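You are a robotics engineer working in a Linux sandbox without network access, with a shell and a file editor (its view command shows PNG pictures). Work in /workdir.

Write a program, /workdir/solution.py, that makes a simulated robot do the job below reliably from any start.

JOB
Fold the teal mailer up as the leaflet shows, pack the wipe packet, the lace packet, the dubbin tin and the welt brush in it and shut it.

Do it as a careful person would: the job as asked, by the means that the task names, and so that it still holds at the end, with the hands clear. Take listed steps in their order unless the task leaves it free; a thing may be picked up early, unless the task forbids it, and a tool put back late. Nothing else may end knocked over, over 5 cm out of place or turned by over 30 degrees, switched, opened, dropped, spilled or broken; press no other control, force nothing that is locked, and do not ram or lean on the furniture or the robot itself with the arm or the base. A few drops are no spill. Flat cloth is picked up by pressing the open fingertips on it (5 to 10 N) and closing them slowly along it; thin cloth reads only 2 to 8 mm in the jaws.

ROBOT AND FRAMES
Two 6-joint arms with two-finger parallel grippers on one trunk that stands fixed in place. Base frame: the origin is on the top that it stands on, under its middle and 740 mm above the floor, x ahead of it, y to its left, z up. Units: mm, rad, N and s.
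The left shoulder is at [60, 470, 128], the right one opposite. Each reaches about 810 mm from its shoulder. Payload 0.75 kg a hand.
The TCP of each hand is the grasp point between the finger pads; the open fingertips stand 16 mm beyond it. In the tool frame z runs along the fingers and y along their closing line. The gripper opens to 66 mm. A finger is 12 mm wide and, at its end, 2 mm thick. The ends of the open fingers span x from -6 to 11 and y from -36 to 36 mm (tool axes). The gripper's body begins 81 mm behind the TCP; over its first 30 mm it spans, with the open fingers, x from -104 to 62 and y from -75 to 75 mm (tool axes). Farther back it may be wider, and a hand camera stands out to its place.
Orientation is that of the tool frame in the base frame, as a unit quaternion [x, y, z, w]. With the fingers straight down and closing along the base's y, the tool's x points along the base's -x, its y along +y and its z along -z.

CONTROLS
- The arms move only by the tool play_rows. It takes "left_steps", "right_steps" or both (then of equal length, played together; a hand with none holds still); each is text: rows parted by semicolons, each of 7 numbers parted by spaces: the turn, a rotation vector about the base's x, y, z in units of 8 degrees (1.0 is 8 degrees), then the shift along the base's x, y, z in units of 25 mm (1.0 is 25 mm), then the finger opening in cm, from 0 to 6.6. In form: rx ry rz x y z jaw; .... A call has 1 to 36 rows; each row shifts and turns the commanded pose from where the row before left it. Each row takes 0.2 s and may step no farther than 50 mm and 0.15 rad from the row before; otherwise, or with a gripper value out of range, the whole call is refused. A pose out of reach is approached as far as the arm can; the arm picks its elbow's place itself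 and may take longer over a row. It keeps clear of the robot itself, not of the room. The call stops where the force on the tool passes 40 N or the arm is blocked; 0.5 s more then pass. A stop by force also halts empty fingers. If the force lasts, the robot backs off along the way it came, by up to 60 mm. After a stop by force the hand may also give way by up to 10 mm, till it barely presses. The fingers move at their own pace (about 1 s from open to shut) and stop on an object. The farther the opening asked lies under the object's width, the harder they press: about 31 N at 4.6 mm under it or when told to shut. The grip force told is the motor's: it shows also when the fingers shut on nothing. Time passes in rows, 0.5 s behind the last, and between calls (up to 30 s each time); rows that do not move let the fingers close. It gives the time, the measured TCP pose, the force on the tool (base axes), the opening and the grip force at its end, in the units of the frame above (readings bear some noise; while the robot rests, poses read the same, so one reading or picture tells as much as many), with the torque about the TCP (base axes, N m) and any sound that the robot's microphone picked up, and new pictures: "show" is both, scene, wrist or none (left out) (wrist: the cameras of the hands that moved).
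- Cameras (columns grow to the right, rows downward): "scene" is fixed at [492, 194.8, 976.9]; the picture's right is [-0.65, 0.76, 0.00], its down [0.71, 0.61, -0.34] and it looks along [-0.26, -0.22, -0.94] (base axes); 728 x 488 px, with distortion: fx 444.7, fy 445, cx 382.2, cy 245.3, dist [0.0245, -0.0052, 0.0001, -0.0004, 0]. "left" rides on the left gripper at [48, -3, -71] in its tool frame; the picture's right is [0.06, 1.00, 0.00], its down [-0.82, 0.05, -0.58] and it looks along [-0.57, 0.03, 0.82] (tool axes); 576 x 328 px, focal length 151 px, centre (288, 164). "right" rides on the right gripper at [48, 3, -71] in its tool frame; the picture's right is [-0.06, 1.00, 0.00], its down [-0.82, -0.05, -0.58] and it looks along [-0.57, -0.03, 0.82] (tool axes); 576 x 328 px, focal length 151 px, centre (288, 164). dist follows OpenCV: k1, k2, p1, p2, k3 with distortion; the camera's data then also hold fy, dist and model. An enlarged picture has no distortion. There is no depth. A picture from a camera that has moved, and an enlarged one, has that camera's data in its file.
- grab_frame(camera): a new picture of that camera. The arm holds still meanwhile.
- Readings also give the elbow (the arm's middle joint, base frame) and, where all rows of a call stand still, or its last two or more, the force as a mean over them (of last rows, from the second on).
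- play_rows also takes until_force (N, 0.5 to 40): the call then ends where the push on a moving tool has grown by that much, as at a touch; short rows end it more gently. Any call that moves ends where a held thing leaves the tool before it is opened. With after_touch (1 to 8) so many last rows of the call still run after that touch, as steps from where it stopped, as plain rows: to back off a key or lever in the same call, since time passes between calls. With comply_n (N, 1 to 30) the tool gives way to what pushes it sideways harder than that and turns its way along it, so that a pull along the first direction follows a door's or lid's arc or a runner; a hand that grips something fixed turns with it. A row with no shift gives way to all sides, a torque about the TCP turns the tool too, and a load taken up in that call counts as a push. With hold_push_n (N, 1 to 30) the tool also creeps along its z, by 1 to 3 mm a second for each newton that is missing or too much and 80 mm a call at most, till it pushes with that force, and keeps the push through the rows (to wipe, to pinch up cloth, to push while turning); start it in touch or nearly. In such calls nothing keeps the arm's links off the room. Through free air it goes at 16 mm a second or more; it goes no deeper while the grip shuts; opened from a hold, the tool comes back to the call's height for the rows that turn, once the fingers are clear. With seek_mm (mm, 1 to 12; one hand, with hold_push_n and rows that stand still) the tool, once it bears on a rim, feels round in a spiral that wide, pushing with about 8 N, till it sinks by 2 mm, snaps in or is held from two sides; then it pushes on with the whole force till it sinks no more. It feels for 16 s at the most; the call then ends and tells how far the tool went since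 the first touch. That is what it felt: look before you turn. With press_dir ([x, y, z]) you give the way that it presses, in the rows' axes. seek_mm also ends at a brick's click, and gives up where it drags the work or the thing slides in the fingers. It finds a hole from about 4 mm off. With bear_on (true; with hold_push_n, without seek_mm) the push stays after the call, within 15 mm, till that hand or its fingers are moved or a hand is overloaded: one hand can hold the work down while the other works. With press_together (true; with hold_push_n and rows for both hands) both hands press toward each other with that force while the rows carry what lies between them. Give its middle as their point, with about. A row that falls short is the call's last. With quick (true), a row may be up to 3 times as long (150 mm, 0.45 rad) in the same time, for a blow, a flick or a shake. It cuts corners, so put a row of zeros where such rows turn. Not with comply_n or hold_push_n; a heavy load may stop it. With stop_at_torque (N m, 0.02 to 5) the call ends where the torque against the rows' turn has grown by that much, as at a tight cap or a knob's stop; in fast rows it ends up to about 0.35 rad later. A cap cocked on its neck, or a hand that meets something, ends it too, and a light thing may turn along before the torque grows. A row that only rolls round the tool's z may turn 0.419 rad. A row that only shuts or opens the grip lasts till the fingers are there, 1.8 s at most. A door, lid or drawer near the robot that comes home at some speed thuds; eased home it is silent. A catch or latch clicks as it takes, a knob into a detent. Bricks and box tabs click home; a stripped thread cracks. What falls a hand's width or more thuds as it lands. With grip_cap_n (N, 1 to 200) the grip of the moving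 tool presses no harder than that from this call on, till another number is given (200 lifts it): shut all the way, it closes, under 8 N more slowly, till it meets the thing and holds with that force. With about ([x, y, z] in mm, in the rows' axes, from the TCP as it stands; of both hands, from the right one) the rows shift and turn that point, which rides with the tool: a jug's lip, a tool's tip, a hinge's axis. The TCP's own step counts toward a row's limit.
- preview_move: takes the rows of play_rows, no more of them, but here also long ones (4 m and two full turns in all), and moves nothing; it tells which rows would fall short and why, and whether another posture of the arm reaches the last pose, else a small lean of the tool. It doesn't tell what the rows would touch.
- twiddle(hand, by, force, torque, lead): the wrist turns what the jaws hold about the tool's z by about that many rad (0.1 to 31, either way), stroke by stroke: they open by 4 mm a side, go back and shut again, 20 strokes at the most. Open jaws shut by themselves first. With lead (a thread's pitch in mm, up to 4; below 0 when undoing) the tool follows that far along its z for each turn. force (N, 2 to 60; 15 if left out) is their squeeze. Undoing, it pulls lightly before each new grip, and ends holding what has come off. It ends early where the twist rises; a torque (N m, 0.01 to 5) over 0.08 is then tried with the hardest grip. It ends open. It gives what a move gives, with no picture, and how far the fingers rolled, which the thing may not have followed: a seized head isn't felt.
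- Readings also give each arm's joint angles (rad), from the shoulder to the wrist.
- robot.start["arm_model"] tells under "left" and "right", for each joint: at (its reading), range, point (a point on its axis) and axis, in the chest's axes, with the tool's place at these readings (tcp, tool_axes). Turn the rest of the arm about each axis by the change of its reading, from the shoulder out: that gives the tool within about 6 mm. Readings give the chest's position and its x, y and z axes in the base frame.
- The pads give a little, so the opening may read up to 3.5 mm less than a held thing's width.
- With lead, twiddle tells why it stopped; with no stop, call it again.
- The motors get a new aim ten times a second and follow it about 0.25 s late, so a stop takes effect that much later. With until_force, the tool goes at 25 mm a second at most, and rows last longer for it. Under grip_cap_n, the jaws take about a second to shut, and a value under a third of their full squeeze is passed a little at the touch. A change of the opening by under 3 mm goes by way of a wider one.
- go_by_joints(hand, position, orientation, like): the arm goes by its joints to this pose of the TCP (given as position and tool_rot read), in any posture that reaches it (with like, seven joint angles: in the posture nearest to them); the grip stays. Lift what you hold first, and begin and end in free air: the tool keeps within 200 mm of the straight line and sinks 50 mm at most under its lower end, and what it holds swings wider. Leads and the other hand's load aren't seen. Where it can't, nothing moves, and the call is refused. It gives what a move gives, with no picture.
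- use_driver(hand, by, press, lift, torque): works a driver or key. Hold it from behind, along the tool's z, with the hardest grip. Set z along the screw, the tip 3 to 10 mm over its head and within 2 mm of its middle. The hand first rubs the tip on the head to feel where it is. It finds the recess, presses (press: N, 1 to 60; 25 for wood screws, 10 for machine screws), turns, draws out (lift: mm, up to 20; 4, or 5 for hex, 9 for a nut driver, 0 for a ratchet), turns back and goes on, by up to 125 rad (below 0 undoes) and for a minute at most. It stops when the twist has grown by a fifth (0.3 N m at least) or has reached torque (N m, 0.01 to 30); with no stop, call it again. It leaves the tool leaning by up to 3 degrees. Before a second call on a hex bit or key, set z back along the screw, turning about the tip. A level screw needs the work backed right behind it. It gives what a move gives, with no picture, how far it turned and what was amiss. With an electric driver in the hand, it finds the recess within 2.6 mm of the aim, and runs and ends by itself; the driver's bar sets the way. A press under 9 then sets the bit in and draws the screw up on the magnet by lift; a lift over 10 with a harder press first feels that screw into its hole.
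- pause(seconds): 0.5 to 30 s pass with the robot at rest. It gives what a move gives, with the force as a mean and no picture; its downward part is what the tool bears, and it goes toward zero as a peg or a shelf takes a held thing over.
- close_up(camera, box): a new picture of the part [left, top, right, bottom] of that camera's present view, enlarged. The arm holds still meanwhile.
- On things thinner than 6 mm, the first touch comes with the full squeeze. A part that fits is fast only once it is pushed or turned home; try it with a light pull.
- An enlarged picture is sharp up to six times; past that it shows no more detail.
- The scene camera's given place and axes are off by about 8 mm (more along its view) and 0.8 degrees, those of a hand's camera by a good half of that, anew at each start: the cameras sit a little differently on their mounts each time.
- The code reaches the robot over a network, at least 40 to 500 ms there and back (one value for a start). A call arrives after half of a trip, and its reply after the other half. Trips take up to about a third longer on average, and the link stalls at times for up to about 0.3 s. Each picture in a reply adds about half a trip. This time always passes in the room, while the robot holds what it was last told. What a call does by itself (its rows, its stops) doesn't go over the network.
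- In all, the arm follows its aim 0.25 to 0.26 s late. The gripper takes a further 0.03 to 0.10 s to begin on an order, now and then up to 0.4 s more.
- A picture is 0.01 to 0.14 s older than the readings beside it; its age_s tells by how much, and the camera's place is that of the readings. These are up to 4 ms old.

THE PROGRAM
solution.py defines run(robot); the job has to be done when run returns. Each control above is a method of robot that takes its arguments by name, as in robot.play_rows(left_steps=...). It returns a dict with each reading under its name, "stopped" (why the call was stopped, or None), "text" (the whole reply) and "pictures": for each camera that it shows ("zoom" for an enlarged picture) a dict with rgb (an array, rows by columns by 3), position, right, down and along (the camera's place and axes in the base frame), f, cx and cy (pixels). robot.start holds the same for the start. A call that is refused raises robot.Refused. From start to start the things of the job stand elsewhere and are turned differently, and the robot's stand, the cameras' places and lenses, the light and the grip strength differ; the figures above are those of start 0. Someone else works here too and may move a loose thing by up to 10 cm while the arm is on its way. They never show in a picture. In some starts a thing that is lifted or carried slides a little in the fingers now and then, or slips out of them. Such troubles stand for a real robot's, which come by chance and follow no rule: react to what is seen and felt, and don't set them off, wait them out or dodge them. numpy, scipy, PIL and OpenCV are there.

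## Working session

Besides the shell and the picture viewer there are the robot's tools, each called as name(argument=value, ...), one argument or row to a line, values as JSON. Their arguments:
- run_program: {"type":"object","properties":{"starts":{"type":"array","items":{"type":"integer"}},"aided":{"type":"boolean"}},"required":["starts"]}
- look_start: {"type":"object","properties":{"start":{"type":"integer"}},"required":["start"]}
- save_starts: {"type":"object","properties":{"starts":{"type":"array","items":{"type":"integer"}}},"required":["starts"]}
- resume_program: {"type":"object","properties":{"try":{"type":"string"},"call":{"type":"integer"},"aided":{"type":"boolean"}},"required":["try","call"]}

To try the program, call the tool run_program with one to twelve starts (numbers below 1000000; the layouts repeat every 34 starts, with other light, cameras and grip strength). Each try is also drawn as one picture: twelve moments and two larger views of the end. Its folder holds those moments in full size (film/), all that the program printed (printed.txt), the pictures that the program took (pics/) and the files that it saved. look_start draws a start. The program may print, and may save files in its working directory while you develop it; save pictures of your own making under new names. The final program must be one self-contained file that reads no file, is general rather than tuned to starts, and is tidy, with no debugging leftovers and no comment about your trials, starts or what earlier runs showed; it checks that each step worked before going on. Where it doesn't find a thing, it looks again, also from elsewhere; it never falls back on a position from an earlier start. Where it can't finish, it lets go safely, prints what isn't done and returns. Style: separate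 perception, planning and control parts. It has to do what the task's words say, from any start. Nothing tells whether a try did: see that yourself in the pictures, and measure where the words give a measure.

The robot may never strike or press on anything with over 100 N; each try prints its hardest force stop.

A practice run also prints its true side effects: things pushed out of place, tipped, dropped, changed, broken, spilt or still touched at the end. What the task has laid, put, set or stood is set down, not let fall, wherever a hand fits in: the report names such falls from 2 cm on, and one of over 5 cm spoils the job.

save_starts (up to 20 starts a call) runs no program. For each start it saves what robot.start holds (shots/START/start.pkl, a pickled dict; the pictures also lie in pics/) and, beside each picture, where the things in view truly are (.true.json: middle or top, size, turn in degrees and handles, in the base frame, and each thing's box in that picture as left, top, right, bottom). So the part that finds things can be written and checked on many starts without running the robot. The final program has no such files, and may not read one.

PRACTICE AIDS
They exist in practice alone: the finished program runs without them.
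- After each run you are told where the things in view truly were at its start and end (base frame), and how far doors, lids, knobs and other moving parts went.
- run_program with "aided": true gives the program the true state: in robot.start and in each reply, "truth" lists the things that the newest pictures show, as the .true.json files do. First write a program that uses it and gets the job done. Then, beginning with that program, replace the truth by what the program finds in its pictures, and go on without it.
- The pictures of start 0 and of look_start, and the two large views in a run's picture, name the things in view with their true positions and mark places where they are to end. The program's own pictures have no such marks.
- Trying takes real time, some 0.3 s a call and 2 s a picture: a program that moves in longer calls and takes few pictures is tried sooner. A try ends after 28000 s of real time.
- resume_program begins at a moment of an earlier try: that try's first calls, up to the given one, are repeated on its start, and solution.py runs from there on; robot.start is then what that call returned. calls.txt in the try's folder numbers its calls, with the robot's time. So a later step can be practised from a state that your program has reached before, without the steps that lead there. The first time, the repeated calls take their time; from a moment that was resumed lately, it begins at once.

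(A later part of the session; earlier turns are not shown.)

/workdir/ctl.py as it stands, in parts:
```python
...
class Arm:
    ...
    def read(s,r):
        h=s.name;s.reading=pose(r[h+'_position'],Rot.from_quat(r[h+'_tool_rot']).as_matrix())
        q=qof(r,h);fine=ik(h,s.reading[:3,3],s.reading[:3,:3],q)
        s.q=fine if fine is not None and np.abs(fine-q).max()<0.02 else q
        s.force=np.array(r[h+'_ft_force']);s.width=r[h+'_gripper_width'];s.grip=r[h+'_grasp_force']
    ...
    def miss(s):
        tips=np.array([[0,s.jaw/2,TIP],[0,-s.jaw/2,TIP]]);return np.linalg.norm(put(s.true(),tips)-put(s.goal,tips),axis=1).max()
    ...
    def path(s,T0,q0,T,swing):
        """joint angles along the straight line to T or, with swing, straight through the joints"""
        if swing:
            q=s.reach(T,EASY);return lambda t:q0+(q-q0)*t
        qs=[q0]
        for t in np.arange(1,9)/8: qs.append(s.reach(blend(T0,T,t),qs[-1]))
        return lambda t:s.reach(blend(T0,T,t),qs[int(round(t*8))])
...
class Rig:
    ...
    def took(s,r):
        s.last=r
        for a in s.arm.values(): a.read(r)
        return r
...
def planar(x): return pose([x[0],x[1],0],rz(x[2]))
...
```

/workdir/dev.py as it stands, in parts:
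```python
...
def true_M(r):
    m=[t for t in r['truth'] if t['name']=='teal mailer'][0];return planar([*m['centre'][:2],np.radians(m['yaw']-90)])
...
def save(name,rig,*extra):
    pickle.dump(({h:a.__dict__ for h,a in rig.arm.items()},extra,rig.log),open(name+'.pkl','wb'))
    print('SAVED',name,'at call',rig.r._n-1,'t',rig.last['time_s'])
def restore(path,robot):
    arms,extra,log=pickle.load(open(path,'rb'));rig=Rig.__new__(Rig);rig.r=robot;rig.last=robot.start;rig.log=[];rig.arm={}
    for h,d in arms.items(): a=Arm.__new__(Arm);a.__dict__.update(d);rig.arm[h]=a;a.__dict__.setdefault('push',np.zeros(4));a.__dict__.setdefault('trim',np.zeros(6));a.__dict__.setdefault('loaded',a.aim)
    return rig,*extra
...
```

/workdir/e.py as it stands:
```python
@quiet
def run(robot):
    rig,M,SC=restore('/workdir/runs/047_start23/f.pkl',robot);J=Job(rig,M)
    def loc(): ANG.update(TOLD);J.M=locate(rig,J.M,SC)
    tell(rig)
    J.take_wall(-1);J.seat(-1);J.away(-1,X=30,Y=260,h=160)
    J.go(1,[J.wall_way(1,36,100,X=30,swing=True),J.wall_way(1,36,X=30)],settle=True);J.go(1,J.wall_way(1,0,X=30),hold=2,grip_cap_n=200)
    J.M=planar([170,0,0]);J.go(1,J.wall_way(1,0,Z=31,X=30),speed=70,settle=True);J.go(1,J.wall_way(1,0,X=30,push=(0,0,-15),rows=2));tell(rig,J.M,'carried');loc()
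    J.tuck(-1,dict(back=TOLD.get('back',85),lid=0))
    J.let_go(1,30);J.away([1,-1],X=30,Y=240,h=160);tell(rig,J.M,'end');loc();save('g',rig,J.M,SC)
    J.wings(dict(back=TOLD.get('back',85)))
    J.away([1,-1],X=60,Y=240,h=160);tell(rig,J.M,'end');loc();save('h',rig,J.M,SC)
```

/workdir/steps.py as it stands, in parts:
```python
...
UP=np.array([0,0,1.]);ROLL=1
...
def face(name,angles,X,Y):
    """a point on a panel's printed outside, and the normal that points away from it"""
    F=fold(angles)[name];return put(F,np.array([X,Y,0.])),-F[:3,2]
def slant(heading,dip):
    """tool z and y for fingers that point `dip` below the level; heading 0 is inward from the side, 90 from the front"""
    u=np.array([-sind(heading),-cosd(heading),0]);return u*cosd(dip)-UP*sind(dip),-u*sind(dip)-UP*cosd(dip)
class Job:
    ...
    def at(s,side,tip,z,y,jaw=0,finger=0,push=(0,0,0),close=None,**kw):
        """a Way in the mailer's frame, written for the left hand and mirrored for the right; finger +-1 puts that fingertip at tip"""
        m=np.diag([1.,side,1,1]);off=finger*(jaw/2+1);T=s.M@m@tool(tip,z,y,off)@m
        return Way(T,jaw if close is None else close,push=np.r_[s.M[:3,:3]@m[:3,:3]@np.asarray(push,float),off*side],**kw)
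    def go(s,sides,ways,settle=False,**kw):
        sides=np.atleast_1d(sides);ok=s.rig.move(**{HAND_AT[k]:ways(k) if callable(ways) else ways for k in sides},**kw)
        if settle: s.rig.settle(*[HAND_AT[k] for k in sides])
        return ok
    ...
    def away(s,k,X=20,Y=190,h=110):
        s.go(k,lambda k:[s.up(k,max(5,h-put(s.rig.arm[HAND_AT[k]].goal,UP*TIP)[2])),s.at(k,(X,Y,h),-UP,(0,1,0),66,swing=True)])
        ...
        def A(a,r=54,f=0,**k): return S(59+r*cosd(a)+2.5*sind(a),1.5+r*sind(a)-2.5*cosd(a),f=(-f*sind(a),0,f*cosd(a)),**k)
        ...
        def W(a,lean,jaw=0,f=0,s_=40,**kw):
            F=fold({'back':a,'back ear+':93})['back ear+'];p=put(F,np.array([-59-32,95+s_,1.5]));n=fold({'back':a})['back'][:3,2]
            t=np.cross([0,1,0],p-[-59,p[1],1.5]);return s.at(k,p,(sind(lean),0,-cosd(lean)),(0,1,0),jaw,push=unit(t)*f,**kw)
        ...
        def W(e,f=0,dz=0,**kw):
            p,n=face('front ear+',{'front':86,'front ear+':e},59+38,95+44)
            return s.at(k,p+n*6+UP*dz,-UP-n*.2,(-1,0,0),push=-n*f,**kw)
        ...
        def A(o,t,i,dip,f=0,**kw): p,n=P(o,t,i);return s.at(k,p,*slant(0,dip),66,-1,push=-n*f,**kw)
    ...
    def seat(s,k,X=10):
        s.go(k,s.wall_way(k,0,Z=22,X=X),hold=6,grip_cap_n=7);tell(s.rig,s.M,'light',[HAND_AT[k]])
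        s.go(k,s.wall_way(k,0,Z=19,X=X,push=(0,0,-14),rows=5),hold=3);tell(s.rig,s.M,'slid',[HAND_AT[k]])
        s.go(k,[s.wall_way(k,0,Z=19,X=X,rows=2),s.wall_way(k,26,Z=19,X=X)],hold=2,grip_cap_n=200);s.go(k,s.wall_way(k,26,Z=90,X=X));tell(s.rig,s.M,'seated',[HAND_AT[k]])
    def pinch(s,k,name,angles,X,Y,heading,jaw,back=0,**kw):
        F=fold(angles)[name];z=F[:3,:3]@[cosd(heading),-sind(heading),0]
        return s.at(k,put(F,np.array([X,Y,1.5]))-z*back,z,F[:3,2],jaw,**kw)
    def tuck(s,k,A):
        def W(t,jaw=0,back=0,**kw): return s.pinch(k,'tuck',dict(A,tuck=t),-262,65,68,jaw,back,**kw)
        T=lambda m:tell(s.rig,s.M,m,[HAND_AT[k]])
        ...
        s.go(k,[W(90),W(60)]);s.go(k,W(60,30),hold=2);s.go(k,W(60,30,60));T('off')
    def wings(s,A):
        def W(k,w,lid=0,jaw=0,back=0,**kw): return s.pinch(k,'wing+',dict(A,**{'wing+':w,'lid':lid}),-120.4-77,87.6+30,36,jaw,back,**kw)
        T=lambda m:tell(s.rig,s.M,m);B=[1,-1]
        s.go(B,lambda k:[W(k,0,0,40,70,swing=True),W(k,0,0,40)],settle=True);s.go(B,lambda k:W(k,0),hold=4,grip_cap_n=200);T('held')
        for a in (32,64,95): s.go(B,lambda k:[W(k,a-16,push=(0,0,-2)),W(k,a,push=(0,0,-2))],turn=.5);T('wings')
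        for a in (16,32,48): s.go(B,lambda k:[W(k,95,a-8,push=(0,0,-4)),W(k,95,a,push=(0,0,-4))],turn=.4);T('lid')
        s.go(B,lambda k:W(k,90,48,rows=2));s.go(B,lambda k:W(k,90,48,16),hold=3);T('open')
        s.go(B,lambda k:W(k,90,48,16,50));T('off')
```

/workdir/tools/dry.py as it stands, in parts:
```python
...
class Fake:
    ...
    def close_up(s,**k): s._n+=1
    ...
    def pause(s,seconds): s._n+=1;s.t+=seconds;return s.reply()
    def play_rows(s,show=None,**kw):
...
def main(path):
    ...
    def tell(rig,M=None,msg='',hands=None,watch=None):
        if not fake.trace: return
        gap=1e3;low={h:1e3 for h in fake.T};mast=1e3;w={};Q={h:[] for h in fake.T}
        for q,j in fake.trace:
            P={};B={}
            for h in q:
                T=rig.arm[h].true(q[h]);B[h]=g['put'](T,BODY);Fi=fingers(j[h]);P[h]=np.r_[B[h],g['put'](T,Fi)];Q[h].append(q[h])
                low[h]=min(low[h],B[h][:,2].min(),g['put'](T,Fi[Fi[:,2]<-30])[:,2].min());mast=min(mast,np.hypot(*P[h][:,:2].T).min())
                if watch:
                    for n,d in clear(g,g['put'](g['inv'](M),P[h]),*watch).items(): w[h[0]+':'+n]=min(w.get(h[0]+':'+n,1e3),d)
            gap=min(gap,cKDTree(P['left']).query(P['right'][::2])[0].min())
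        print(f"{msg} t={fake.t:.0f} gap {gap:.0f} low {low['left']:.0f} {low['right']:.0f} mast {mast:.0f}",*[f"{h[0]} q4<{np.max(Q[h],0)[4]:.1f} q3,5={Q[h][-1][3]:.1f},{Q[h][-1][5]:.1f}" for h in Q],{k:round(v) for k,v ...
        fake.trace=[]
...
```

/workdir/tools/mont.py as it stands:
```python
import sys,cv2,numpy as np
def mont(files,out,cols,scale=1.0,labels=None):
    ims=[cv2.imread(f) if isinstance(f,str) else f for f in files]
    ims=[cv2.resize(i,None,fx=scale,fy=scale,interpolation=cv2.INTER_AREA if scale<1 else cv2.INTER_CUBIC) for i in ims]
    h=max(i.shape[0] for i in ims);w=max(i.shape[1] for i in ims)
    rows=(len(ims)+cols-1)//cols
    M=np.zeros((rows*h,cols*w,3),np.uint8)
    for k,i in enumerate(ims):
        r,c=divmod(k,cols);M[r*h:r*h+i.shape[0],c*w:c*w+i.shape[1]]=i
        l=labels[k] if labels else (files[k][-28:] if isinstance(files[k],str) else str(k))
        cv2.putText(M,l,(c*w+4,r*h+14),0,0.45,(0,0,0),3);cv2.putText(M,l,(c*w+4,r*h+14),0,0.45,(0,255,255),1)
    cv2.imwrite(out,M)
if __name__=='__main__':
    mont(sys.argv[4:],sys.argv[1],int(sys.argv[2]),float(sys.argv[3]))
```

```bash
cd /workdir && python3 - <<'E'
s=open('steps.py').read()
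s=s.replace("-120.4-77,87.6+30,36,jaw,back,**kw)","-120.4-75-5*k,87.6+31-3*k,34-9*k,jaw,back,**kw)")
s=s.replace("for a in (16,32,48): s.go(B,lambda k:[W(k,95,a-8,","for a in (15,30,45): s.go(B,lambda k:[W(k,95,a-7,").replace("W(k,90,48","W(k,90,45")
s=s.replace("s.go(B,lambda k:W(k,90,45,16,50));T('off')","s.go(B,lambda k:[W(k,90,45,16,34),W(k,50,35,16,70)]);T('off')")
open('steps.py','w').write(s)
e=open('e.py').read().replace("[170,0,0]","[160,0,0]").replace("J.away([1,-1],X=60,Y=240,h=160)","J.go([1,-1],lambda k:J.at(k,(60,240,160),-UP,(0,1,0),66,swing=True))");open('e.py','w').write(e)
E
./mk runs/047_start23/f.pkl | tail -9
```

```text
wings t=58 gap 160 low 175 151 mast 82 l q4<1.0 q3,5=0.2,-1.0 r q4<0.8 q3,5=0.8,-1.5 
wings t=60 gap 102 low 178 155 mast 85 l q4<1.2 q3,5=0.3,-1.6 r q4<1.3 q3,5=0.7,-1.9 
wings t=62 gap 8 low 181 158 mast 81 l q4<1.5 q3,5=0.3,-2.0 r q4<1.6 q3,5=0.5,-2.2 
lid t=64 gap 8 low 163 133 mast 92 l q4<1.6 q3,5=0.5,-2.2 r q4<1.8 q3,5=0.7,-2.3 
lid t=65 gap 8 low 136 90 mast 141 l q4<1.8 q3,5=0.6,-2.3 r q4<1.9 q3,5=0.8,-2.4 
lid t=67 gap 8 low 90 46 mast 177 l q4<1.9 q3,5=0.8,-2.4 r q4<2.1 q3,5=1.0,-2.4 
open t=70 gap 15 low 90 46 mast 184 l q4<1.9 q3,5=0.8,-2.3 r q4<2.0 q3,5=1.0,-2.4 
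off t=72 gap 23 low 97 48 mast 198 l q4<2.0 q3,5=0.7,-1.7 r q4<2.1 q3,5=1.0,-2.0 
end t=77 gap 155 low 157 112 mast 231 l q4<1.7 q3,5=-0.1,0.9 r q4<1.7 q3,5=-0.0,1.0 
```

resume_program(
  try="047_start23",
  call=235,
  aided=true,
)

```text
start 23: the program ran to its end; ended at 590 s after 25 calls; force stops 0; side effects: kit mailer right side is still touched; kit mailer right inner is still touched; picture: runs/048_start23/film.png
truly, at the start (base frame, mm): teal mailer middle [228.0, 7.0, 2.0], turned 88.0 degrees; wipe packet middle [173.0, 325.0, 9.0], turned 32.0 degrees; teal mailer inside top [224.0, 7.0, 3.0], turned 88.0 degrees; lace packet middle [69.0, 249.0, 9.0], turned -11.0 degrees; dubbin tin middle [171.0, -372.0, 9.0], turned -29.0 degrees; welt brush middle [247.0, -301.0, 10.0], turned 85.0 degrees; teal mailer left front ear middle [313.0, -117.0, 2.0], turned to -0.0 degrees (shut 90.0, open 0.0); teal mailer right front ear middle [320.0, 125.0, 2.0], turned to -0.0 degrees (shut 90.0, open 0.0); teal mailer left inner wall middle [222.0, -190.0, 2.0], turned to 0.0 degrees (shut 90.0, open 0.0); teal mailer front wall middle [317.0, 4.0, 2.0], turned to 0.0 degrees (shut 90.0, open 0.0); teal mailer left wall top middle [223.0, -156.0, 2.0], turned to 0.0 degrees (shut 90.0, open 0.0); teal mailer left outer wall middle [224.0, -122.0, 2.0], turned to -0.0 degrees (shut 90.0, open 0.0); teal mailer right outer wall middle [232.0, 135.0, 2.0], turned to -0.0 degrees (shut 90.0, open 0.0); teal mailer right wall top middle [233.0, 169.0, 2.0], turned to 0.0 degrees (shut 90.0, open 0.0); teal mailer right inner wall middle [234.0, 203.0, 2.0], turned to 0.0 degrees (shut 90.0, open 0.0); teal mailer right back ear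 middle [143.0, 130.0, 2.0], turned to 0.0 degrees (shut 90.0, open 0.0)
truly, at the end (base frame, mm): teal mailer middle [161.0, 2.0, 2.0], turned 90.0 degrees; wipe packet middle [173.0, 325.0, 9.0], turned 32.0 degrees; teal mailer inside top [157.0, 2.0, 3.0], turned 90.0 degrees; lace packet middle [69.0, 249.0, 9.0], turned -11.0 degrees; dubbin tin middle [171.0, -372.0, 9.0], turned -29.0 degrees; welt brush middle [247.0, -301.0, 10.0], turned 85.0 degrees; teal mailer right front ear middle [196.0, 98.0, 32.0], turned to 89.5 degrees (shut 90.0, open 0.0); teal mailer right inner wall middle [161.0, 94.0, 34.0], turned to 98.9 degrees (shut 90.0, open 0.0); teal mailer right outer wall middle [161.0, 101.0, 32.0], turned to 89.7 degrees (shut 90.0, open 0.0); teal mailer right wall top middle [161.0, 98.0, 63.0], turned to 81.5 degrees (shut 90.0, open 0.0); teal mailer right back ear middle [125.0, 98.0, 33.0], turned to 89.5 degrees (shut 90.0, open 0.0); teal mailer left lid wing middle [89.0, -107.0, 120.0], turned to 0.5 degrees (shut 90.0, open 0.0); teal mailer front wall middle [222.0, 3.0, 32.0], turned to 86.1 degrees (shut 90.0, open 0.0); teal mailer tuck flap middle [78.0, 2.0, 203.0], turned to -0.6 degrees (shut 90.0, open 0.0); teal mailer right lid wing middle [88.0, 112.0, 120.0], turned to 0.3 degrees (shut 90.0, open 0.0); teal mailer back wall middle [99.0, 2.0, 32.0], turned to 83.6 degrees (shut 90.0, open 0.0)
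truly, parts that move: teal mailer left front ear turns from 90 (shut) to 0 (open) degrees: -0 at the start, -0 to 94.3 on the way, 89.5 at the end; teal mailer right front ear turns from 90 (shut) to 0 (open) degrees: -0 at the start, -0 to 89.8 on the way, 89.5 at the end; teal mailer left inner wall turns from 90 (shut) to 0 (open) degrees: 0 at the start, 0 to 112.3 on the way, 98.9 at the end; teal mailer front wall turns from 90 (shut) to 0 (open) degrees: 0 at the start, 0 to 86.3 on the way, 86.1 at the end; teal mailer left wall top turns from 90 (shut) to 0 (open) degrees: 0 at the start, 0 to 90.7 on the way, 80.3 at the end; teal mailer left outer wall turns from 90 (shut) to 0 (open) degrees: -0 at the start, -0 to 90.6 on the way, 89.6 at the end; teal mailer right outer wall turns from 90 (shut) to 0 (open) degrees: -0 at the start, -0 to 90.3 on the way, 89.7 at the end; teal mailer right wall top turns from 90 (shut) to 0 (open) degrees: 0 at the start, 0 to 81.5 on the way, 81.5 at the end
```

```bash
cd /workdir && ./lg
```

```text
runs/048_start23
 #0 l(263 321 160) e(2 -1 -0) F(3 -2 1) w66 r(271 -199 159) e(1 -1 -1) F(3 4 1) w66 | (236 60 2) 91 0 bear-=90 fear+=90 fear-=90 inner+=98 inner-=108 outer+=90 outer-=90 top+=81 top-=70
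light #7 r(10 -95 28) e(0 0 6) F(-1 -1 10) w9 | (236 60 2) 91 0 back=84 front=86 inner-=105 top-=76
slid #8 r(8 -97 13) e(-2 -2 -6) F(1 3 12) w9 | (236 59 2) 90 0 inner-=99 top-=81 heard:click, click heard: click, click
seated #10 r(10 -94 91) e(0 1 1) F(0 0 -2) w27 | (236 59 2) 90 0 top-=80
carried #23 l(30 96 29) e(0 1 -1) F(0 -1 20) w8 r(107 -201 161) e(-2 -1 1) F(0 1 -0) w66 | (161 2 2) 90 0 bear+=90
  at (161.6 2.3) -0.0 139
  !! None ["right hand out of reach, approached as far as the arm can: row 18 (row 18: the arm can't take that pose from this posture; short by 21.0 mm and 0.035 rad)"]
  File "solution.py", line 222, in path
    for t in np.arange(1,9)/8: qs.append(s.reach(blend(T0,T,t),qs[-1]))
  File "solution.py", line 215, in reach
    if q is None or (q<QLO+0.02).any() or (q>QHI-0.02).any(): raise Stuck(f'the {s.name} hand cannot reach {np.round(T[:3,3])} {q}')
<run_path>.Stuck: the right hand cannot reach [  74. -109.  216.] [ 1.5 -0.5  2.5 -3.2  0.   3. ]
```

```bash
cd /workdir
sed -i "s/-262,65,68,jaw,back/-259,63,50,jaw,back/" steps.py && sed -i 's/q4<{np.max(Q\[h\],0)\[4\]:.1f} q3,5/q4 {np.min(Q[h],0)[4]:.1f}..{np.max(Q[h],0)[4]:.1f} q3,5/' tools/dry.py && python3 - <<'E'
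e=open('e.py').read()
open('e.py','w').write(e.replace("tell(rig,J.M,'carried');loc()","tell(rig,J.M,'carried');loc();save('t',rig,J.M,SC)"))
E
./mk runs/047_start23/f.pkl | sed -n 5,14p
```

```text
held t=28 gap 117 low 78 209 mast 86 l q4 1.0..1.0 q3,5=-0.1,1.2 r q4 0.4..1.3 q3,5=-0.1,-0.1 
tuck t=31 gap 115 low 78 186 mast 99 l q4 1.0..1.0 q3,5=-0.1,1.2 r q4 0.4..0.8 q3,5=1.2,-0.9 
tuck t=33 gap 103 low 78 120 mast 118 l q4 1.0..1.0 q3,5=-0.1,1.2 r q4 0.8..1.3 q3,5=1.6,-0.9 
tuck t=35 gap 99 low 78 58 mast 122 l q4 1.0..1.0 q3,5=-0.1,1.2 r q4 1.3..1.7 q3,5=1.9,-0.8 
off t=41 gap 99 low 78 67 mast 114 l q4 1.0..1.0 q3,5=-0.1,1.2 r q4 1.0..1.6 q3,5=1.3,-0.9 
end t=48 gap 127 low 78 167 mast 156 l q4 1.0..1.4 q3,5=-0.1,1.0 r q4 1.2..1.4 q3,5=-0.0,1.0 
held t=54 gap 184 low 173 149 mast 82 l q4 0.8..1.4 q3,5=-0.1,-0.0 r q4 0.3..1.3 q3,5=-0.1,-0.1 
wings t=56 gap 160 low 175 151 mast 82 l q4 0.8..1.0 q3,5=0.2,-1.0 r q4 0.4..0.8 q3,5=0.8,-1.5 
wings t=58 gap 102 low 178 155 mast 85 l q4 1.0..1.2 q3,5=0.3,-1.6 r q4 0.9..1.3 q3,5=0.7,-1.9 
wings t=60 gap 8 low 181 158 mast 81 l q4 1.3..1.5 q3,5=0.3,-2.0 r q4 1.3..1.6 q3,5=0.5,-2.2 
```

resume_program(
  try="047_start23",
  call=235,
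  aided=true,
)

```text
start 23: the program ran to its end; ended at 656 s after 54 calls; force stops 0; side effects: none; picture: runs/049_start23/film.png
truly, at the start (base frame, mm): teal mailer middle [228.0, 7.0, 2.0], turned 88.0 degrees; wipe packet middle [173.0, 325.0, 9.0], turned 32.0 degrees; teal mailer inside top [224.0, 7.0, 3.0], turned 88.0 degrees; lace packet middle [69.0, 249.0, 9.0], turned -11.0 degrees; dubbin tin middle [171.0, -372.0, 9.0], turned -29.0 degrees; welt brush middle [247.0, -301.0, 10.0], turned 85.0 degrees; teal mailer left front ear middle [313.0, -117.0, 2.0], turned to -0.0 degrees (shut 90.0, open 0.0); teal mailer right front ear middle [320.0, 125.0, 2.0], turned to -0.0 degrees (shut 90.0, open 0.0); teal mailer left inner wall middle [222.0, -190.0, 2.0], turned to 0.0 degrees (shut 90.0, open 0.0); teal mailer front wall middle [317.0, 4.0, 2.0], turned to 0.0 degrees (shut 90.0, open 0.0); teal mailer left wall top middle [223.0, -156.0, 2.0], turned to 0.0 degrees (shut 90.0, open 0.0); teal mailer left outer wall middle [224.0, -122.0, 2.0], turned to -0.0 degrees (shut 90.0, open 0.0); teal mailer right outer wall middle [232.0, 135.0, 2.0], turned to -0.0 degrees (shut 90.0, open 0.0); teal mailer right wall top middle [233.0, 169.0, 2.0], turned to 0.0 degrees (shut 90.0, open 0.0); teal mailer right inner wall middle [234.0, 203.0, 2.0], turned to 0.0 degrees (shut 90.0, open 0.0); teal mailer right back ear middle [143.0, 130.0, 2.0], turned to 0.0 degrees (shut 90.0, open 0.0)
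truly, at the end (base frame, mm): teal mailer middle [178.0, -29.0, 2.0], turned 79.0 degrees; wipe packet middle [173.0, 325.0, 9.0], turned 32.0 degrees; teal mailer inside top [174.0, -29.0, 3.0], turned 79.0 degrees; lace packet middle [69.0, 249.0, 9.0], turned -11.0 degrees; dubbin tin middle [171.0, -372.0, 9.0], turned -29.0 degrees; welt brush middle [247.0, -301.0, 10.0], turned 85.0 degrees; teal mailer left lid wing middle [125.0, -119.0, 116.0], turned to 61.3 degrees (shut 90.0, open 0.0); teal mailer left wall top middle [161.0, -123.0, 63.0], turned to 80.0 degrees (shut 90.0, open 0.0); teal mailer left front ear middle [195.0, -129.0, 32.0], turned to 89.5 degrees (shut 90.0, open 0.0); teal mailer right lid wing middle [159.0, 80.0, 117.0], turned to 42.5 degrees (shut 90.0, open 0.0); teal mailer left outer wall middle [160.0, -126.0, 32.0], turned to 89.6 degrees (shut 90.0, open 0.0); teal mailer left inner wall middle [161.0, -119.0, 34.0], turned to 99.2 degrees (shut 90.0, open 0.0); teal mailer right wall top middle [196.0, 64.0, 62.0], turned to 92.9 degrees (shut 90.0, open 0.0); teal mailer tuck flap middle [158.0, -26.0, 188.0], turned to 53.2 degrees (shut 90.0, open 0.0); teal mailer right outer wall middle [197.0, 67.0, 32.0], turned to 89.5 degrees (shut 90.0, open 0.0); teal mailer right back ear middle [161.0, 71.0, 33.0], turned to 89.5 degrees (shut 90.0, open 0.0)
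truly, parts that move: teal mailer left front ear turns from 90 (shut) to 0 (open) degrees: -0 at the start, -0 to 89.6 on the way, 89.5 at the end; teal mailer right front ear turns from 90 (shut) to 0 (open) degrees: -0 at the start, -0 to 89.5 on the way, 89.5 at the end; teal mailer left inner wall turns from 90 (shut) to 0 (open) degrees: 0 at the start, 0 to 110.5 on the way, 99.2 at the end; teal mailer front wall turns from 90 (shut) to 0 (open) degrees: 0 at the start, 0 to 86.2 on the way, 86.1 at the end; teal mailer left wall top turns from 90 (shut) to 0 (open) degrees: 0 at the start, 0 to 80.7 on the way, 80 at the end; teal mailer left outer wall turns from 90 (shut) to 0 (open) degrees: -0 at the start, -0 to 90 on the way, 89.6 at the end; teal mailer right outer wall turns from 90 (shut) to 0 (open) degrees: -0 at the start, -0 to 89.8 on the way, 89.5 at the end; teal mailer right wall top turns from 90 (shut) to 0 (open) degrees: 0 at the start, 0 to 93.5 on the way, 92.9 at the end
```

```bash
cd /workdir && ./lg | tail -n +6
```

```text
carried #20 l(30 95 31) e(-0 -0 1) F(0 2 20) w8 r(107 -200 160) e(-2 -1 0) F(0 0 -0) w66 | (160 1 2) 91 0 bear+=90
  at (160.7 1.0) 0.4 129
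SAVED t at call 21 t 579.8
held #27 r(-82 -62 202) e(-0 1 1) F(1 -1 0) w2 | (160 1 2) 91 0 
tuck #28 r(-59 -61 200) e(6 2 3) F(-0 -1 0) w2 | (160 1 2) 90 0 lid=4 tuck=31
tuck #29 r(-46 -60 187) e(9 2 3) F(1 1 1) w2 | (159 1 2) 90 0 lid=6 tuck=70
tuck #30 r(-44 -61 169) e(12 2 2) F(-0 0 0) w2 | (159 1 2) 90 0 tuck=110
off #33 r(-24 -106 221) e(4 3 7) F(1 2 -1) w30 | (160 1 2) 91 0 top+=82 tuck=56
end #36 l(30 238 161) e(-0 -2 1) F(1 -3 0) w66 r(27 -238 160) e(-3 2 -0) F(1 0 -2) w66 | (160 1 2) 91 0 
  at (156.7 0.9) 0.8 25
SAVED g at call 37 t 616.5
held #43 l(-75 115 144) e(-0 -1 2) F(1 -4 1) w2 r(-72 -121 132) e(2 1 -0) F(-1 -1 0) w2 | (158 2 2) 92 0 lid=0
wings #44 l(-60 111 145) e(0 -1 2) F(-1 6 5) w2 r(-54 -116 134) e(1 1 0) F(-1 -3 0) w2 | (158 2 2) 92 0 wing+=31 wing-=31
wings #45 l(-49 99 146) e(0 -1 1) F(-1 3 4) w2 r(-41 -102 136) e(2 0 0) F(-1 -5 -1) w2 | (159 2 2) 92 1 wing+=64 wing-=62
wings #46 l(-26 84 156) e(21 -0 11) F(7 11 11) w4 r(-56 -84 136) e(-16 1 -0) F(-10 -9 -2) w2 | (176 -16 20) 79 13 lid=8 wing+=68 wing-=111
lid #47 l(-1 88 140) e(25 3 3) F(6 8 6) w4 r(-36 -82 129) e(-14 3 2) F(-8 -8 3) w2 | (178 -16 13) 78 11 lid=21
lid #48 l(16 87 131) e(24 3 6) F(8 4 14) w4 r(-11 -83 119) e(-5 2 6) F(-7 -10 9) w2 | (175 -9 5) 81 4 lid=28 top+=87 tuck=54 wing+=71 wing-=107
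lid #49 l(25 85 123) e(19 1 16) F(9 1 24) w4 r(-0 -83 112) e(-4 2 15) F(-6 -11 22) w2 | (172 -7 2) 82 0 lid=32 top+=92 wing+=75
open #51 l(7 87 116) e(1 -1 9) F(1 0 2) w16 r(8 -84 106) e(4 3 10) F(0 -0 0) w16 | (171 -5 2) 85 0 inner+=86 top+=93 wing+=73 wing-=92
off #52 l(41 124 166) e(-0 -0 -1) F(3 -2 1) w16 r(51 -137 141) e(3 3 2) F(2 2 -1) w16 | (178 -29 2) 79 0 wing+=42 wing-=61
end #53 l(60 240 160) e(0 -0 0) F(2 -2 0) w66 r(58 -240 159) e(-1 0 -1) F(2 2 1) w66 | (178 -29 2) 79 0 
  at (148.5 -6.4) 0.2 5
SAVED h at call 54 t 654.7
```

```bash
cd /workdir && ls runs/049_start23/film runs/049_start23/pics
```

```text
runs/049_start23/film:
00_542s.png
01_542s.png
02_572s.png
03_572s.png
04_572s.png
05_604s.png
06_604s.png
07_637s.png
08_637s.png
09_637s.png
10_656s.png
11_656s.png

runs/049_start23/pics:
285_zoom.json
285_zoom.png
307_zoom.json
307_zoom.png
324_zoom.json
324_zoom.png
342_zoom.json
342_zoom.png
```

```bash
cd /workdir && python3 - <<'E'
import cv2,sys
sys.path.insert(0,'tools')
from mont import mont
ims=[cv2.imread('runs/049_start23/film/'+f)[130:340,290:560] for f in ('05_604s.png','07_637s.png','11_656s.png')]
print(cv2.imread('runs/049_start23/film/07_637s.png').shape)
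mont(ims,'view/m.png',3,2,['604','637','656'])
E
```

```text
(400, 640, 3)
```

View /workdir/view/m.png

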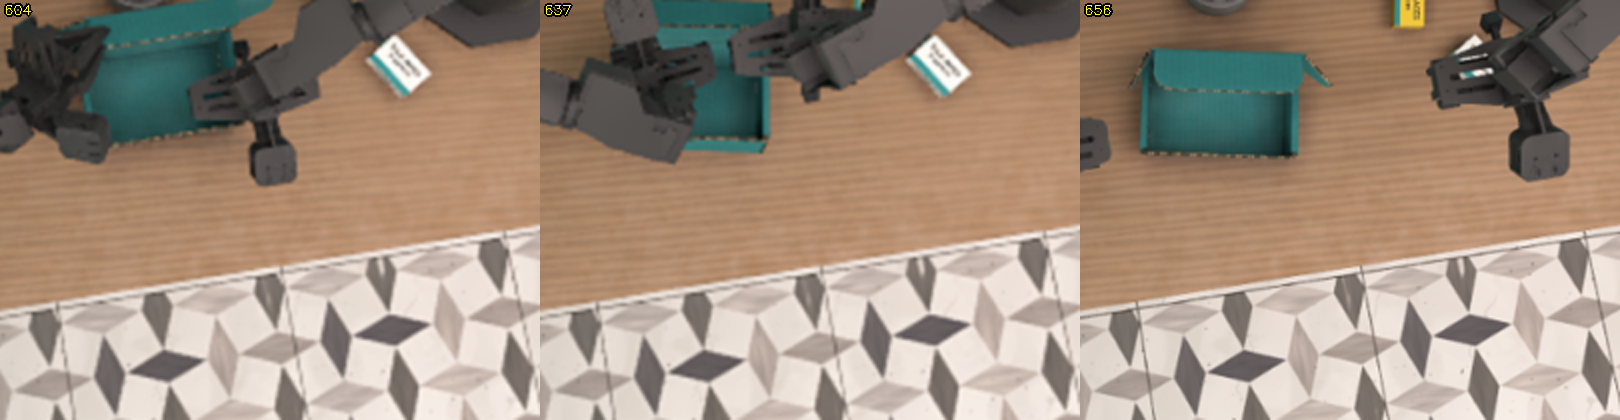

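```bash
cd /workdir && python3 - <<'E'
s=open('steps.py').read()
a=s.index("    def wings(s,A):")
s=s[:a]+'''    def poke(s,k,name,angles,X,Y,heading,dip,f=0,off=0,push=(0,0,0),**kw):
        p,n=face(name,angles,X,Y);z,y=slant(heading,dip);return s.at(k,p+n*(2+off),z,np.cross(z,y)*ROLL,0,push=-n*f+push,**kw)
    def wings(s,A,k=-1):
        def W(k,w,lid=0,jaw=0,back=0,**kw): return s.pinch(k,'wing+',dict(A,**{'wing+':w,'lid':lid}),-120.4-77,87.6+29,32,jaw,back,**kw)
        def P(w,lid=0,f=0,**kw): return s.poke(-k,'wing+',dict(A,**{'wing+':w,'lid':lid}),-120.4-74,87.6+36,0,42,f,**kw)
        T=lambda m:tell(s.rig,s.M,m);B=[1,-1];down=(0,0,-2)
        s.go(B,lambda k:[W(k,0,0,40,70,swing=True),W(k,0,0,40)],settle=True);s.go(B,lambda k:W(k,0),hold=4,grip_cap_n=200);T('held')
        for way in (((20,20),(40,40),(60,35),(80,30),(100,25)),((80,30),(55,45),(48,65),(48,85),(48,98)),((48,75),(48,50))):
            s.go(B,lambda j:[W(j,a[j==k],push=down) for a in way],turn=.5);T('wings')
        s.go(-k,W(-k,48,0,30),hold=2);s.go(-k,W(-k,48,0,30,55))
        s.go(-k,[P(48,off=50,swing=True),P(48,off=8)],settle=True);T('ready')
        s.go(B,lambda j:[W(j,a,push=(0,0,-3)) if j==k else P(a,f=(a-48)/13) for a in (50,65,80,95)],turn=.5);T('in')
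        for a in (15,30,45): s.go(B,lambda j:[W(j,95,l,push=(0,0,-7)) if j==k else P(95,l,3.5) for l in (a-7,a)],turn=.4);T('lid')
        s.go(B,lambda j:W(j,90,45,rows=2) if j==k else P(90,45,off=30));s.go(k,W(k,90,45,16),hold=3);T('open')
        s.go(k,[W(k,90,45,16,34),W(k,50,35,16,70)]);T('off')
    def tuck_in(s,A,k=-1):
        def H(lid,f=0,off=0,**kw):
            p,n=face('lid',dict(A,lid=lid),-134,30);return s.at(-k,p+UP*(2+off),(.1,-.35,-1),(0,1,0),0,push=(0,0,-f),**kw)
        def P(lid,t,f=0,down=0,**kw): return s.poke(k,'tuck',dict(A,lid=lid,tuck=t),-235-28,25,50,np.interp(lid+t,[100,150],[55,35]),f,push=(0,0,-down),**kw)
        T=lambda m:tell(s.rig,s.M,m);B=[1,-1];l,t=A['lid'],A['tuck']
        s.go(B,lambda j:[P(l,t,off=50,swing=True),P(l,t,off=8)] if j==k else [H(l,off=70,swing=True),H(l,off=8)],settle=True);T('ready')
        s.go(-k,[H(l,speed=30),H(l,14,rows=3)],hold=1);T('pin')
        for way in ([(l,t,0,0),(l,70,2,0),(l,85,4,0)],[(l,98,6,0),(l,108,7,0)],[(l+6,108,7,2),(56,108,7,3),(64,108,7,3)],[(70,104,6,3),(76,100,6,3)]):
            s.go(B,lambda j:[P(*w) if j==k else H(w[0],14) for w in way],speed=50);T('tuck')
        s.go(k,[P(76,92),P(76,92,off=25)],speed=50);T('free')
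        s.go(-k,[H(76,rows=2),H(76,off=60)]);s.away(-k,X=20,Y=240,h=160);T('pin off')
        def L(lid,f=0,off=0,**kw):
            p,n=face('lid',dict(A,lid=lid),-120.4-98,5);return s.at(k,p+UP*(1+off),(0,-.25,-1),(0,1,0),40,push=(0,0,-f),**kw)
        s.go(k,[L(72,off=40,swing=True),L(72,off=5),L(84,4,speed=40),L(96,5,speed=40),L(96,12,rows=2)],hold=2);T('pressed')
        s.go(k,[L(96,rows=2),L(90,off=60)]);T('up')
'''
open('steps.py','w').write(s)
E
cat > e.py <<'E'
@quiet
def run(robot):
    rig,M,SC=restore('/workdir/runs/049_start23/g.pkl',robot);J=Job(rig,M)
    def loc():
        if not globals().get('DRY'):
            r=rig.r.play_rows(left_steps='0 0 0 0 0 0 %.1f'%(rig.arm['left'].jaw/10),show='both');rig.took(r);tell(rig,J.M,'look',[])
            m=true_M(r);J.M=m
    J.M=planar([160.7,1,0.007]);tell(rig)
    J.wings(dict(back=84))
    J.go([1,-1],lambda k:J.at(k,(60,240,160),-UP,(0,1,0),66,swing=True));loc();save('h',rig,J.M,SC)
    J.tuck_in(dict(back=TOLD.get('back',85),lid=TOLD.get('lid',42),tuck=TOLD.get('tuck',55)))
    J.away([1,-1],X=30,Y=240,h=160);loc();rig.took(rig.r.pause(seconds=20));loc()
E
./mk runs/049_start23/g.pkl
```

```text
held t=6 gap 168 low 164 164 mast 95 l q4 0.6..1.3 q3,5=-0.2,0.0 r q4 0.6..1.3 q3,5=-0.1,-0.0 Traceback (most recent call last):
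  File "/workdir/tools/dry.py", line 71, in <module>
    if __name__=='__main__': main(sys.argv[1])
                             ~~~~^^^^^^^^^^^^^
  File "/workdir/tools/dry.py", line 70, in main
    g['run'].inner(fake)
    ~~~~~~~~~~~~~~^^^^^^
  File "<string>", line 584, in run
  File "<string>", line 498, in wings
  File "<string>", line 353, in go
  File "<string>", line 498, in <lambda>
TypeError: tuple indices must be integers or slices, not numpy.bool
```

```bash
cd /workdir && sed -i "s/sides=np.atleast_1d(sides);ok/sides=np.atleast_1d(sides).tolist();ok/" steps.py && ./mk runs/049_start23/g.pkl
```

```text
held t=6 gap 168 low 164 164 mast 95 l q4 0.6..1.3 q3,5=-0.2,0.0 r q4 0.6..1.3 q3,5=-0.1,-0.0 
wings t=11 gap 96 low 166 166 mast 90 l q4 0.6..1.6 q3,5=0.3,-2.1 r q4 0.6..0.9 q3,5=0.3,-1.0 
wings t=15 gap 67 low 172 169 mast 90 l q4 1.0..1.6 q3,5=0.4,-1.5 r q4 0.8..1.6 q3,5=0.4,-2.1 
wings t=18 gap 76 low 172 172 mast 91 l q4 1.0..1.0 q3,5=0.4,-1.5 r q4 1.1..1.5 q3,5=0.5,-1.5 
ready t=24 gap 134 low 151 172 mast 106 l q4 0.3..1.2 q3,5=0.5,-0.7 r q4 1.1..1.1 q3,5=0.5,-1.5 
in t=26 gap 109 low 154 172 mast 91 l q4 0.3..0.3 q3,5=0.6,-0.9 r q4 1.1..1.5 q3,5=0.4,-2.1 
lid t=28 gap 110 low 145 155 mast 102 l q4 0.3..0.3 q3,5=0.8,-1.1 r q4 1.6..1.7 q3,5=0.6,-2.2 
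lid t=30 gap 118 low 131 122 mast 154 l q4 0.3..0.3 q3,5=1.0,-1.4 r q4 1.7..1.8 q3,5=0.7,-2.3 
lid t=31 gap 123 low 113 77 mast 164 l q4 0.3..0.3 q3,5=1.2,-1.6 r q4 1.9..2.0 q3,5=0.9,-2.4 
open t=34 gap 142 low 113 77 mast 182 l q4 0.4..0.4 q3,5=1.2,-1.7 r q4 1.9..1.9 q3,5=0.9,-2.3 
off t=36 gap 169 low 113 83 mast 195 l q4 0.4..0.4 q3,5=1.2,-1.7 r q4 1.7..2.0 q3,5=0.8,-1.8 
ready t=47 gap 67 low 114 143 mast 62 l q4 0.4..1.4 q3,5=-0.2,1.5 r q4 1.3..1.6 q3,5=0.6,-1.6 
pin t=49 gap 67 low 113 191 mast 62 l q4 0.8..0.8 q3,5=-0.2,1.5 r q4 1.3..1.3 q3,5=0.6,-1.6 
tuck t=50 gap 67 low 113 160 mast 62 l q4 0.8..0.8 q3,5=-0.2,1.5 r q4 1.3..1.3 q3,5=0.8,-1.8 
tuck t=51 gap 79 low 113 136 mast 62 l q4 0.8..0.8 q3,5=-0.2,1.5 r q4 1.3..1.3 q3,5=1.0,-2.0 
tuck t=53 gap 83 low 109 98 mast 62 l q4 0.8..0.8 q3,5=-0.2,1.5 r q4 1.3..1.3 q3,5=1.0,-2.0 
tuck t=55 gap 93 low 107 76 mast 65 l q4 0.7..0.7 q3,5=-0.2,1.5 r q4 1.2..1.3 q3,5=1.0,-2.1 
free t=57 gap 95 low 107 77 mast 65 l q4 0.7..0.7 q3,5=-0.2,1.5 r q4 1.3..1.3 q3,5=1.0,-2.1 
pin off t=61 gap 103 low 107 85 mast 65 l q4 0.7..1.4 q3,5=-0.1,1.1 r q4 1.3..1.3 q3,5=1.0,-2.1 
pressed t=69 gap 118 low 208 86 mast 127 l q4 1.4..1.4 q3,5=-0.1,1.1 r q4 0.9..1.3 q3,5=0.1,1.2 
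up t=71 gap 118 low 208 100 mast 135 l q4 1.4..1.4 q3,5=-0.1,1.1 r q4 0.9..1.1 q3,5=0.1,1.2 
```

```bash
cd /workdir && sed -i "s/87.6+36,0,42,f,/87.6+36,(w-95)*.55,49,f,/" steps.py && ./mk runs/049_start23/g.pkl | sed -n 5,9p
```

```text
ready t=25 gap 134 low 157 172 mast 106 l q4 0.6..1.2 q3,5=-0.7,1.0 r q4 1.1..1.1 q3,5=0.5,-1.5 
in t=28 gap 91 low 160 172 mast 91 l q4 0.4..0.6 q3,5=0.3,-0.5 r q4 1.1..1.5 q3,5=0.4,-2.1 
lid t=29 gap 92 low 151 155 mast 102 l q4 0.4..0.4 q3,5=0.4,-0.7 r q4 1.6..1.7 q3,5=0.6,-2.2 
lid t=31 gap 102 low 137 122 mast 145 l q4 0.4..0.4 q3,5=0.6,-0.9 r q4 1.7..1.8 q3,5=0.7,-2.3 
lid t=33 gap 120 low 119 77 mast 155 l q4 0.4..0.4 q3,5=0.7,-1.1 r q4 1.9..2.0 q3,5=0.9,-2.4 
```

resume_program(
  try="049_start23",
  call=272,
  aided=true,
)

```text
start 23: the program ran to its end; ended at 744 s after 44 calls; force stops 0; side effects: none; picture: runs/050_start23/film.png
truly, at the start (base frame, mm): teal mailer middle [228.0, 7.0, 2.0], turned 88.0 degrees; wipe packet middle [173.0, 325.0, 9.0], turned 32.0 degrees; teal mailer inside top [224.0, 7.0, 3.0], turned 88.0 degrees; lace packet middle [69.0, 249.0, 9.0], turned -11.0 degrees; dubbin tin middle [171.0, -372.0, 9.0], turned -29.0 degrees; welt brush middle [247.0, -301.0, 10.0], turned 85.0 degrees; teal mailer left front ear middle [313.0, -117.0, 2.0], turned to -0.0 degrees (shut 90.0, open 0.0); teal mailer right front ear middle [320.0, 125.0, 2.0], turned to -0.0 degrees (shut 90.0, open 0.0); teal mailer left inner wall middle [222.0, -190.0, 2.0], turned to 0.0 degrees (shut 90.0, open 0.0); teal mailer front wall middle [317.0, 4.0, 2.0], turned to 0.0 degrees (shut 90.0, open 0.0); teal mailer left wall top middle [223.0, -156.0, 2.0], turned to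 0.0 degrees (shut 90.0, open 0.0); teal mailer left outer wall middle [224.0, -122.0, 2.0], turned to -0.0 degrees (shut 90.0, open 0.0); teal mailer right outer wall middle [232.0, 135.0, 2.0], turned to -0.0 degrees (shut 90.0, open 0.0); teal mailer right wall top middle [233.0, 169.0, 2.0], turned to 0.0 degrees (shut 90.0, open 0.0); teal mailer right inner wall middle [234.0, 203.0, 2.0], turned to 0.0 degrees (shut 90.0, open 0.0); teal mailer right back ear middle [143.0, 130.0, 2.0], turned to 0.0 degrees (shut 90.0, open 0.0)
truly, at the end (base frame, mm): teal mailer middle [152.0, -85.0, 2.0], turned 90.0 degrees; wipe packet middle [173.0, 325.0, 9.0], turned 32.0 degrees; teal mailer inside top [148.0, -85.0, 3.0], turned 90.0 degrees; lace packet middle [69.0, 249.0, 9.0], turned -11.0 degrees; dubbin tin middle [171.0, -372.0, 9.0], turned -29.0 degrees; welt brush middle [247.0, -301.0, 10.0], turned 85.0 degrees; teal mailer left lid wing middle [116.0, -183.0, 116.0], turned to 58.8 degrees (shut 90.0, open 0.0); teal mailer left wall top middle [151.0, -180.0, 63.0], turned to 82.0 degrees (shut 90.0, open 0.0); teal mailer left front ear middle [186.0, -180.0, 32.0], turned to 89.5 degrees (shut 90.0, open 0.0); teal mailer left outer wall middle [151.0, -184.0, 32.0], turned to 89.6 degrees (shut 90.0, open 0.0); teal mailer left inner wall middle [151.0, -176.0, 33.0], turned to 97.2 degrees (shut 90.0, open 0.0); teal mailer tuck flap middle [134.0, -85.0, 183.0], turned to 63.0 degrees (shut 90.0, open 0.0); teal mailer left back ear middle [116.0, -180.0, 33.0], turned to 89.5 degrees (shut 90.0, open 0.0); teal mailer lid middle [98.0, -85.0, 119.0], turned to 15.1 degrees (shut 90.0, open 0.0); teal mailer front wall middle [213.0, -85.0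, 32.0], turned to 86.1 degrees (shut 90.0, open 0.0); teal mailer back wall middle [90.0, -85.0, 32.0], turned to 85.2 degrees (shut 90.0, open 0.0)
truly, parts that move: teal mailer left front ear turns from 90 (shut) to 0 (open) degrees: -0 at the start, -0 to 89.6 on the way, 89.5 at the end; teal mailer right front ear turns from 90 (shut) to 0 (open) degrees: -0 at the start, -0 to 89.5 on the way, 89.5 at the end; teal mailer left inner wall turns from 90 (shut) to 0 (open) degrees: 0 at the start, 0 to 110.5 on the way, 97.2 at the end; teal mailer front wall turns from 90 (shut) to 0 (open) degrees: 0 at the start, 0 to 86.2 on the way, 86.1 at the end; teal mailer left wall top turns from 90 (shut) to 0 (open) degrees: 0 at the start, 0 to 82 on the way, 82 at the end; teal mailer left outer wall turns from 90 (shut) to 0 (open) degrees: -0 at the start, -0 to 90 on the way, 89.6 at the end; teal mailer right outer wall turns from 90 (shut) to 0 (open) degrees: -0 at the start, -0 to 89.8 on the way, 89.5 at the end; teal mailer right wall top turns from 90 (shut) to 0 (open) degrees: 0 at the start, 0 to 96.4 on the way, 94.9 at the end
```

```bash
cd /workdir && ./lg
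```

```text
runs/050_start23
 #0 l(189 239 161) e(-0 -2 1) F(1 -3 0) w66 r(189 -237 160) e(-3 2 -0) F(0 0 -2) w66 | (160 1 2) 91 0 fear+=90 fear-=90 inner+=98 inner-=99 outer+=90 outer-=90 top+=82 top-=80
held #6 l(-71 115 139) e(2 -1 0) F(-0 0 2) w2 r(-73 -117 141) e(0 -0 2) F(1 1 1) w2 | (162 0 2) 90 0 bear+=90 bear-=90 tuck=56
wings #7 l(-44 82 142) e(1 -1 -0) F(-1 1 0) w2 r(-63 -113 142) e(-2 0 2) F(1 5 4) w2 | (161 1 2) 90 0 tuck=47 wing+=97 wing-=25
wings #8 l(-52 107 141) e(-0 0 -0) F(1 -5 2) w2 r(-44 -82 144) e(1 1 2) F(-0 -1 2) w2 | (161 3 2) 91 0 wing+=48 wing-=96
wings #9 l(-52 107 141) e(-0 0 -0) F(1 -5 1) w2 r(-52 -105 143) e(-0 1 1) F(1 6 2) w2 | (161 3 2) 91 0 wing-=48
ready #16 l(-55 120 139) e(-0 -0 1) F(1 0 -1) w0 r(-53 -107 143) e(-2 -1 1) F(1 3 2) w2 | (155 5 3) 94 1 wing-=46
in #17 l(-42 87 138) e(-5 -1 -1) F(-1 4 -1) w0 r(-43 -85 144) e(2 -0 2) F(-0 -4 5) w2 | (177 -9 4) 81 1 lid=1 tuck=43 wing+=53 wing-=104
lid #18 l(-23 86 129) e(-5 -2 -1) F(0 -1 2) w0 r(-22 -85 136) e(3 -0 2) F(-1 -3 10) w2 | (178 -10 2) 80 0 lid=16 wing+=50
lid #19 l(-7 87 114) e(-5 -1 -1) F(-1 3 1) w0 r(-6 -87 125) e(1 -2 4) F(-2 -8 15) w2 | (178 -10 2) 80 0 inner+=89 lid=28 top+=91 tuck=44 wing+=49 wing-=106
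lid #20 l(-1 86 111) e(-10 -2 13) F(-8 25 25) w0 r(0 -86 119) e(-5 -1 15) F(-7 -13 26) w2 | (178 -10 2) 80 0 lid=33 top+=96 wing+=48 wing-=109
open #22 l(7 123 96) e(-2 2 -1) F(1 -2 0) w0 r(6 -88 112) e(0 -0 8) F(0 -0 1) w16 | (182 5 2) 82 0 inner+=84 top+=95 wing-=62
off #23 l(7 124 96) e(-2 3 -2) F(1 -2 -0) w0 r(45 -130 157) e(-0 -0 -1) F(4 2 -1) w16 | (182 5 2) 82 0 lid=15
look #25 | (185 3 2) 81 0 
SAVED h at call 25 t 677.7
ready #30 l(-64 29 88) e(-1 -1 2) F(-1 3 -0) w0 r(-29 -24 203) e(-0 0 1) F(1 5 2) w0 | (153 -76 2) 88 0 back=85 front=86 tuck=57 wing+=52
pin #31 l(-63 37 69) e(0 6 -10) F(1 -0 5) w0 r(-28 -25 203) e(0 0 2) F(1 3 0) w0 | (154 -77 2) 87 0 lid=18 tuck=66 wing+=50
tuck #32 l(-64 38 66) e(0 7 -12) F(1 -1 6) w0 r(-16 -25 174) e(-0 -0 -2) F(1 1 3) w0 | (154 -77 2) 87 0 tuck=83
tuck #33 l(-64 38 66) e(-1 7 -13) F(0 -1 3) w0 r(-25 -26 160) e(-7 -1 -6) F(2 -0 5) w0 | (153 -78 2) 87 1 lid=19 tuck=103
tuck #34 l(-57 37 60) e(-3 6 -13) F(-1 0 1) w0 r(10 -24 90) e(-33 2 -5) F(1 0 1) w0 | (151 -80 2) 88 0 lid=16 tuck=58
tuck #35 l(-56 37 57) e(-3 7 -13) F(-1 1 2) w0 r(23 -22 70) e(-29 4 -3) F(-2 -3 1) w0 | (152 -81 2) 87 0 lid=17
free #36 l(-56 38 56) e(-3 7 -14) F(-1 -0 2) w0 r(83 -23 84) e(3 2 2) F(-2 -3 1) w0 | (152 -81 2) 87 0 
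pin off #38 l(21 241 161) e(1 1 1) F(2 -3 0) w66 r(83 -22 84) e(4 3 2) F(-2 -3 -0) w0 | (152 -87 2) 87 0 lid=14
pressed #39 l(20 243 161) e(-0 3 1) F(1 -2 -0) w66 r(31 -8 57) e(-3 -2 -6) F(-1 4 14) w40 | (151 -87 2) 87 0 lid=20 tuck=113
up #40 l(20 243 161) e(-0 3 1) F(2 -1 0) w66 r(35 -5 131) e(1 0 -3) F(-0 -0 -2) w40 | (152 -85 2) 90 0 lid=15 tuck=63
look #42 | (152 -85 2) 90 0 inner-=97 top-=82 wing-=59
look #44 | (152 -85 2) 90 0 
```

```bash
cd /workdir
cat > e.py <<'E'
@quiet
def run(robot):
    rig,M,SC=restore('/workdir/runs/049_start23/g.pkl',robot);J=Job(rig,M);s=J
    J.M=planar([260,1,0.007]);J.M[2,3]=40;B=[1,-1]
    for st in (0,9):
        def W(k,w,lid=0,jaw=2,back=0,**kw): return s.pinch(k,'wing+',{'back':84,'wing+':w,'lid':lid},-120.4-77,87.6+29,32-st*k,jaw,back,**kw)
        s.go(B,lambda k:W(k,60,swing=True),settle=True)
        for a in (72,78,84,88,91,94,97,100):
            s.go(B,lambda k:W(k,a),hold=1);tell(rig,J.M,f'{st} {a}')
            if max(x.miss() for x in rig.arm.values())>9: break
        if not globals().get('DRY'): rig.r.close_up(camera='scene',box=[330,130,560,330])
        s.go(B,lambda k:W(k,60))
E
./mk runs/049_start23/g.pkl | cut -c1-30
```

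```text
0 72 t=6 gap 67 low 208 208 ma
0 78 t=8 gap 51 low 215 215 ma
0 84 t=9 gap 37 low 215 215 ma
0 88 t=10 gap 28 low 215 215 m
0 91 t=11 gap 19 low 215 215 m
0 94 t=12 gap 8 low 215 215 ma
0 97 t=14 gap 0 low 215 215 ma
0 100 t=15 gap 0 low 215 215 m
9 72 t=19 gap 10 low 213 206 m
9 78 t=21 gap 56 low 221 208 m
9 84 t=22 gap 39 low 221 208 m
9 88 t=23 gap 29 low 221 208 m
9 91 t=24 gap 20 low 221 209 m
9 94 t=25 gap 10 low 221 208 m
9 97 t=27 gap 1 low 221 208 ma
9 100 t=28 gap 1 low 221 208 m
```

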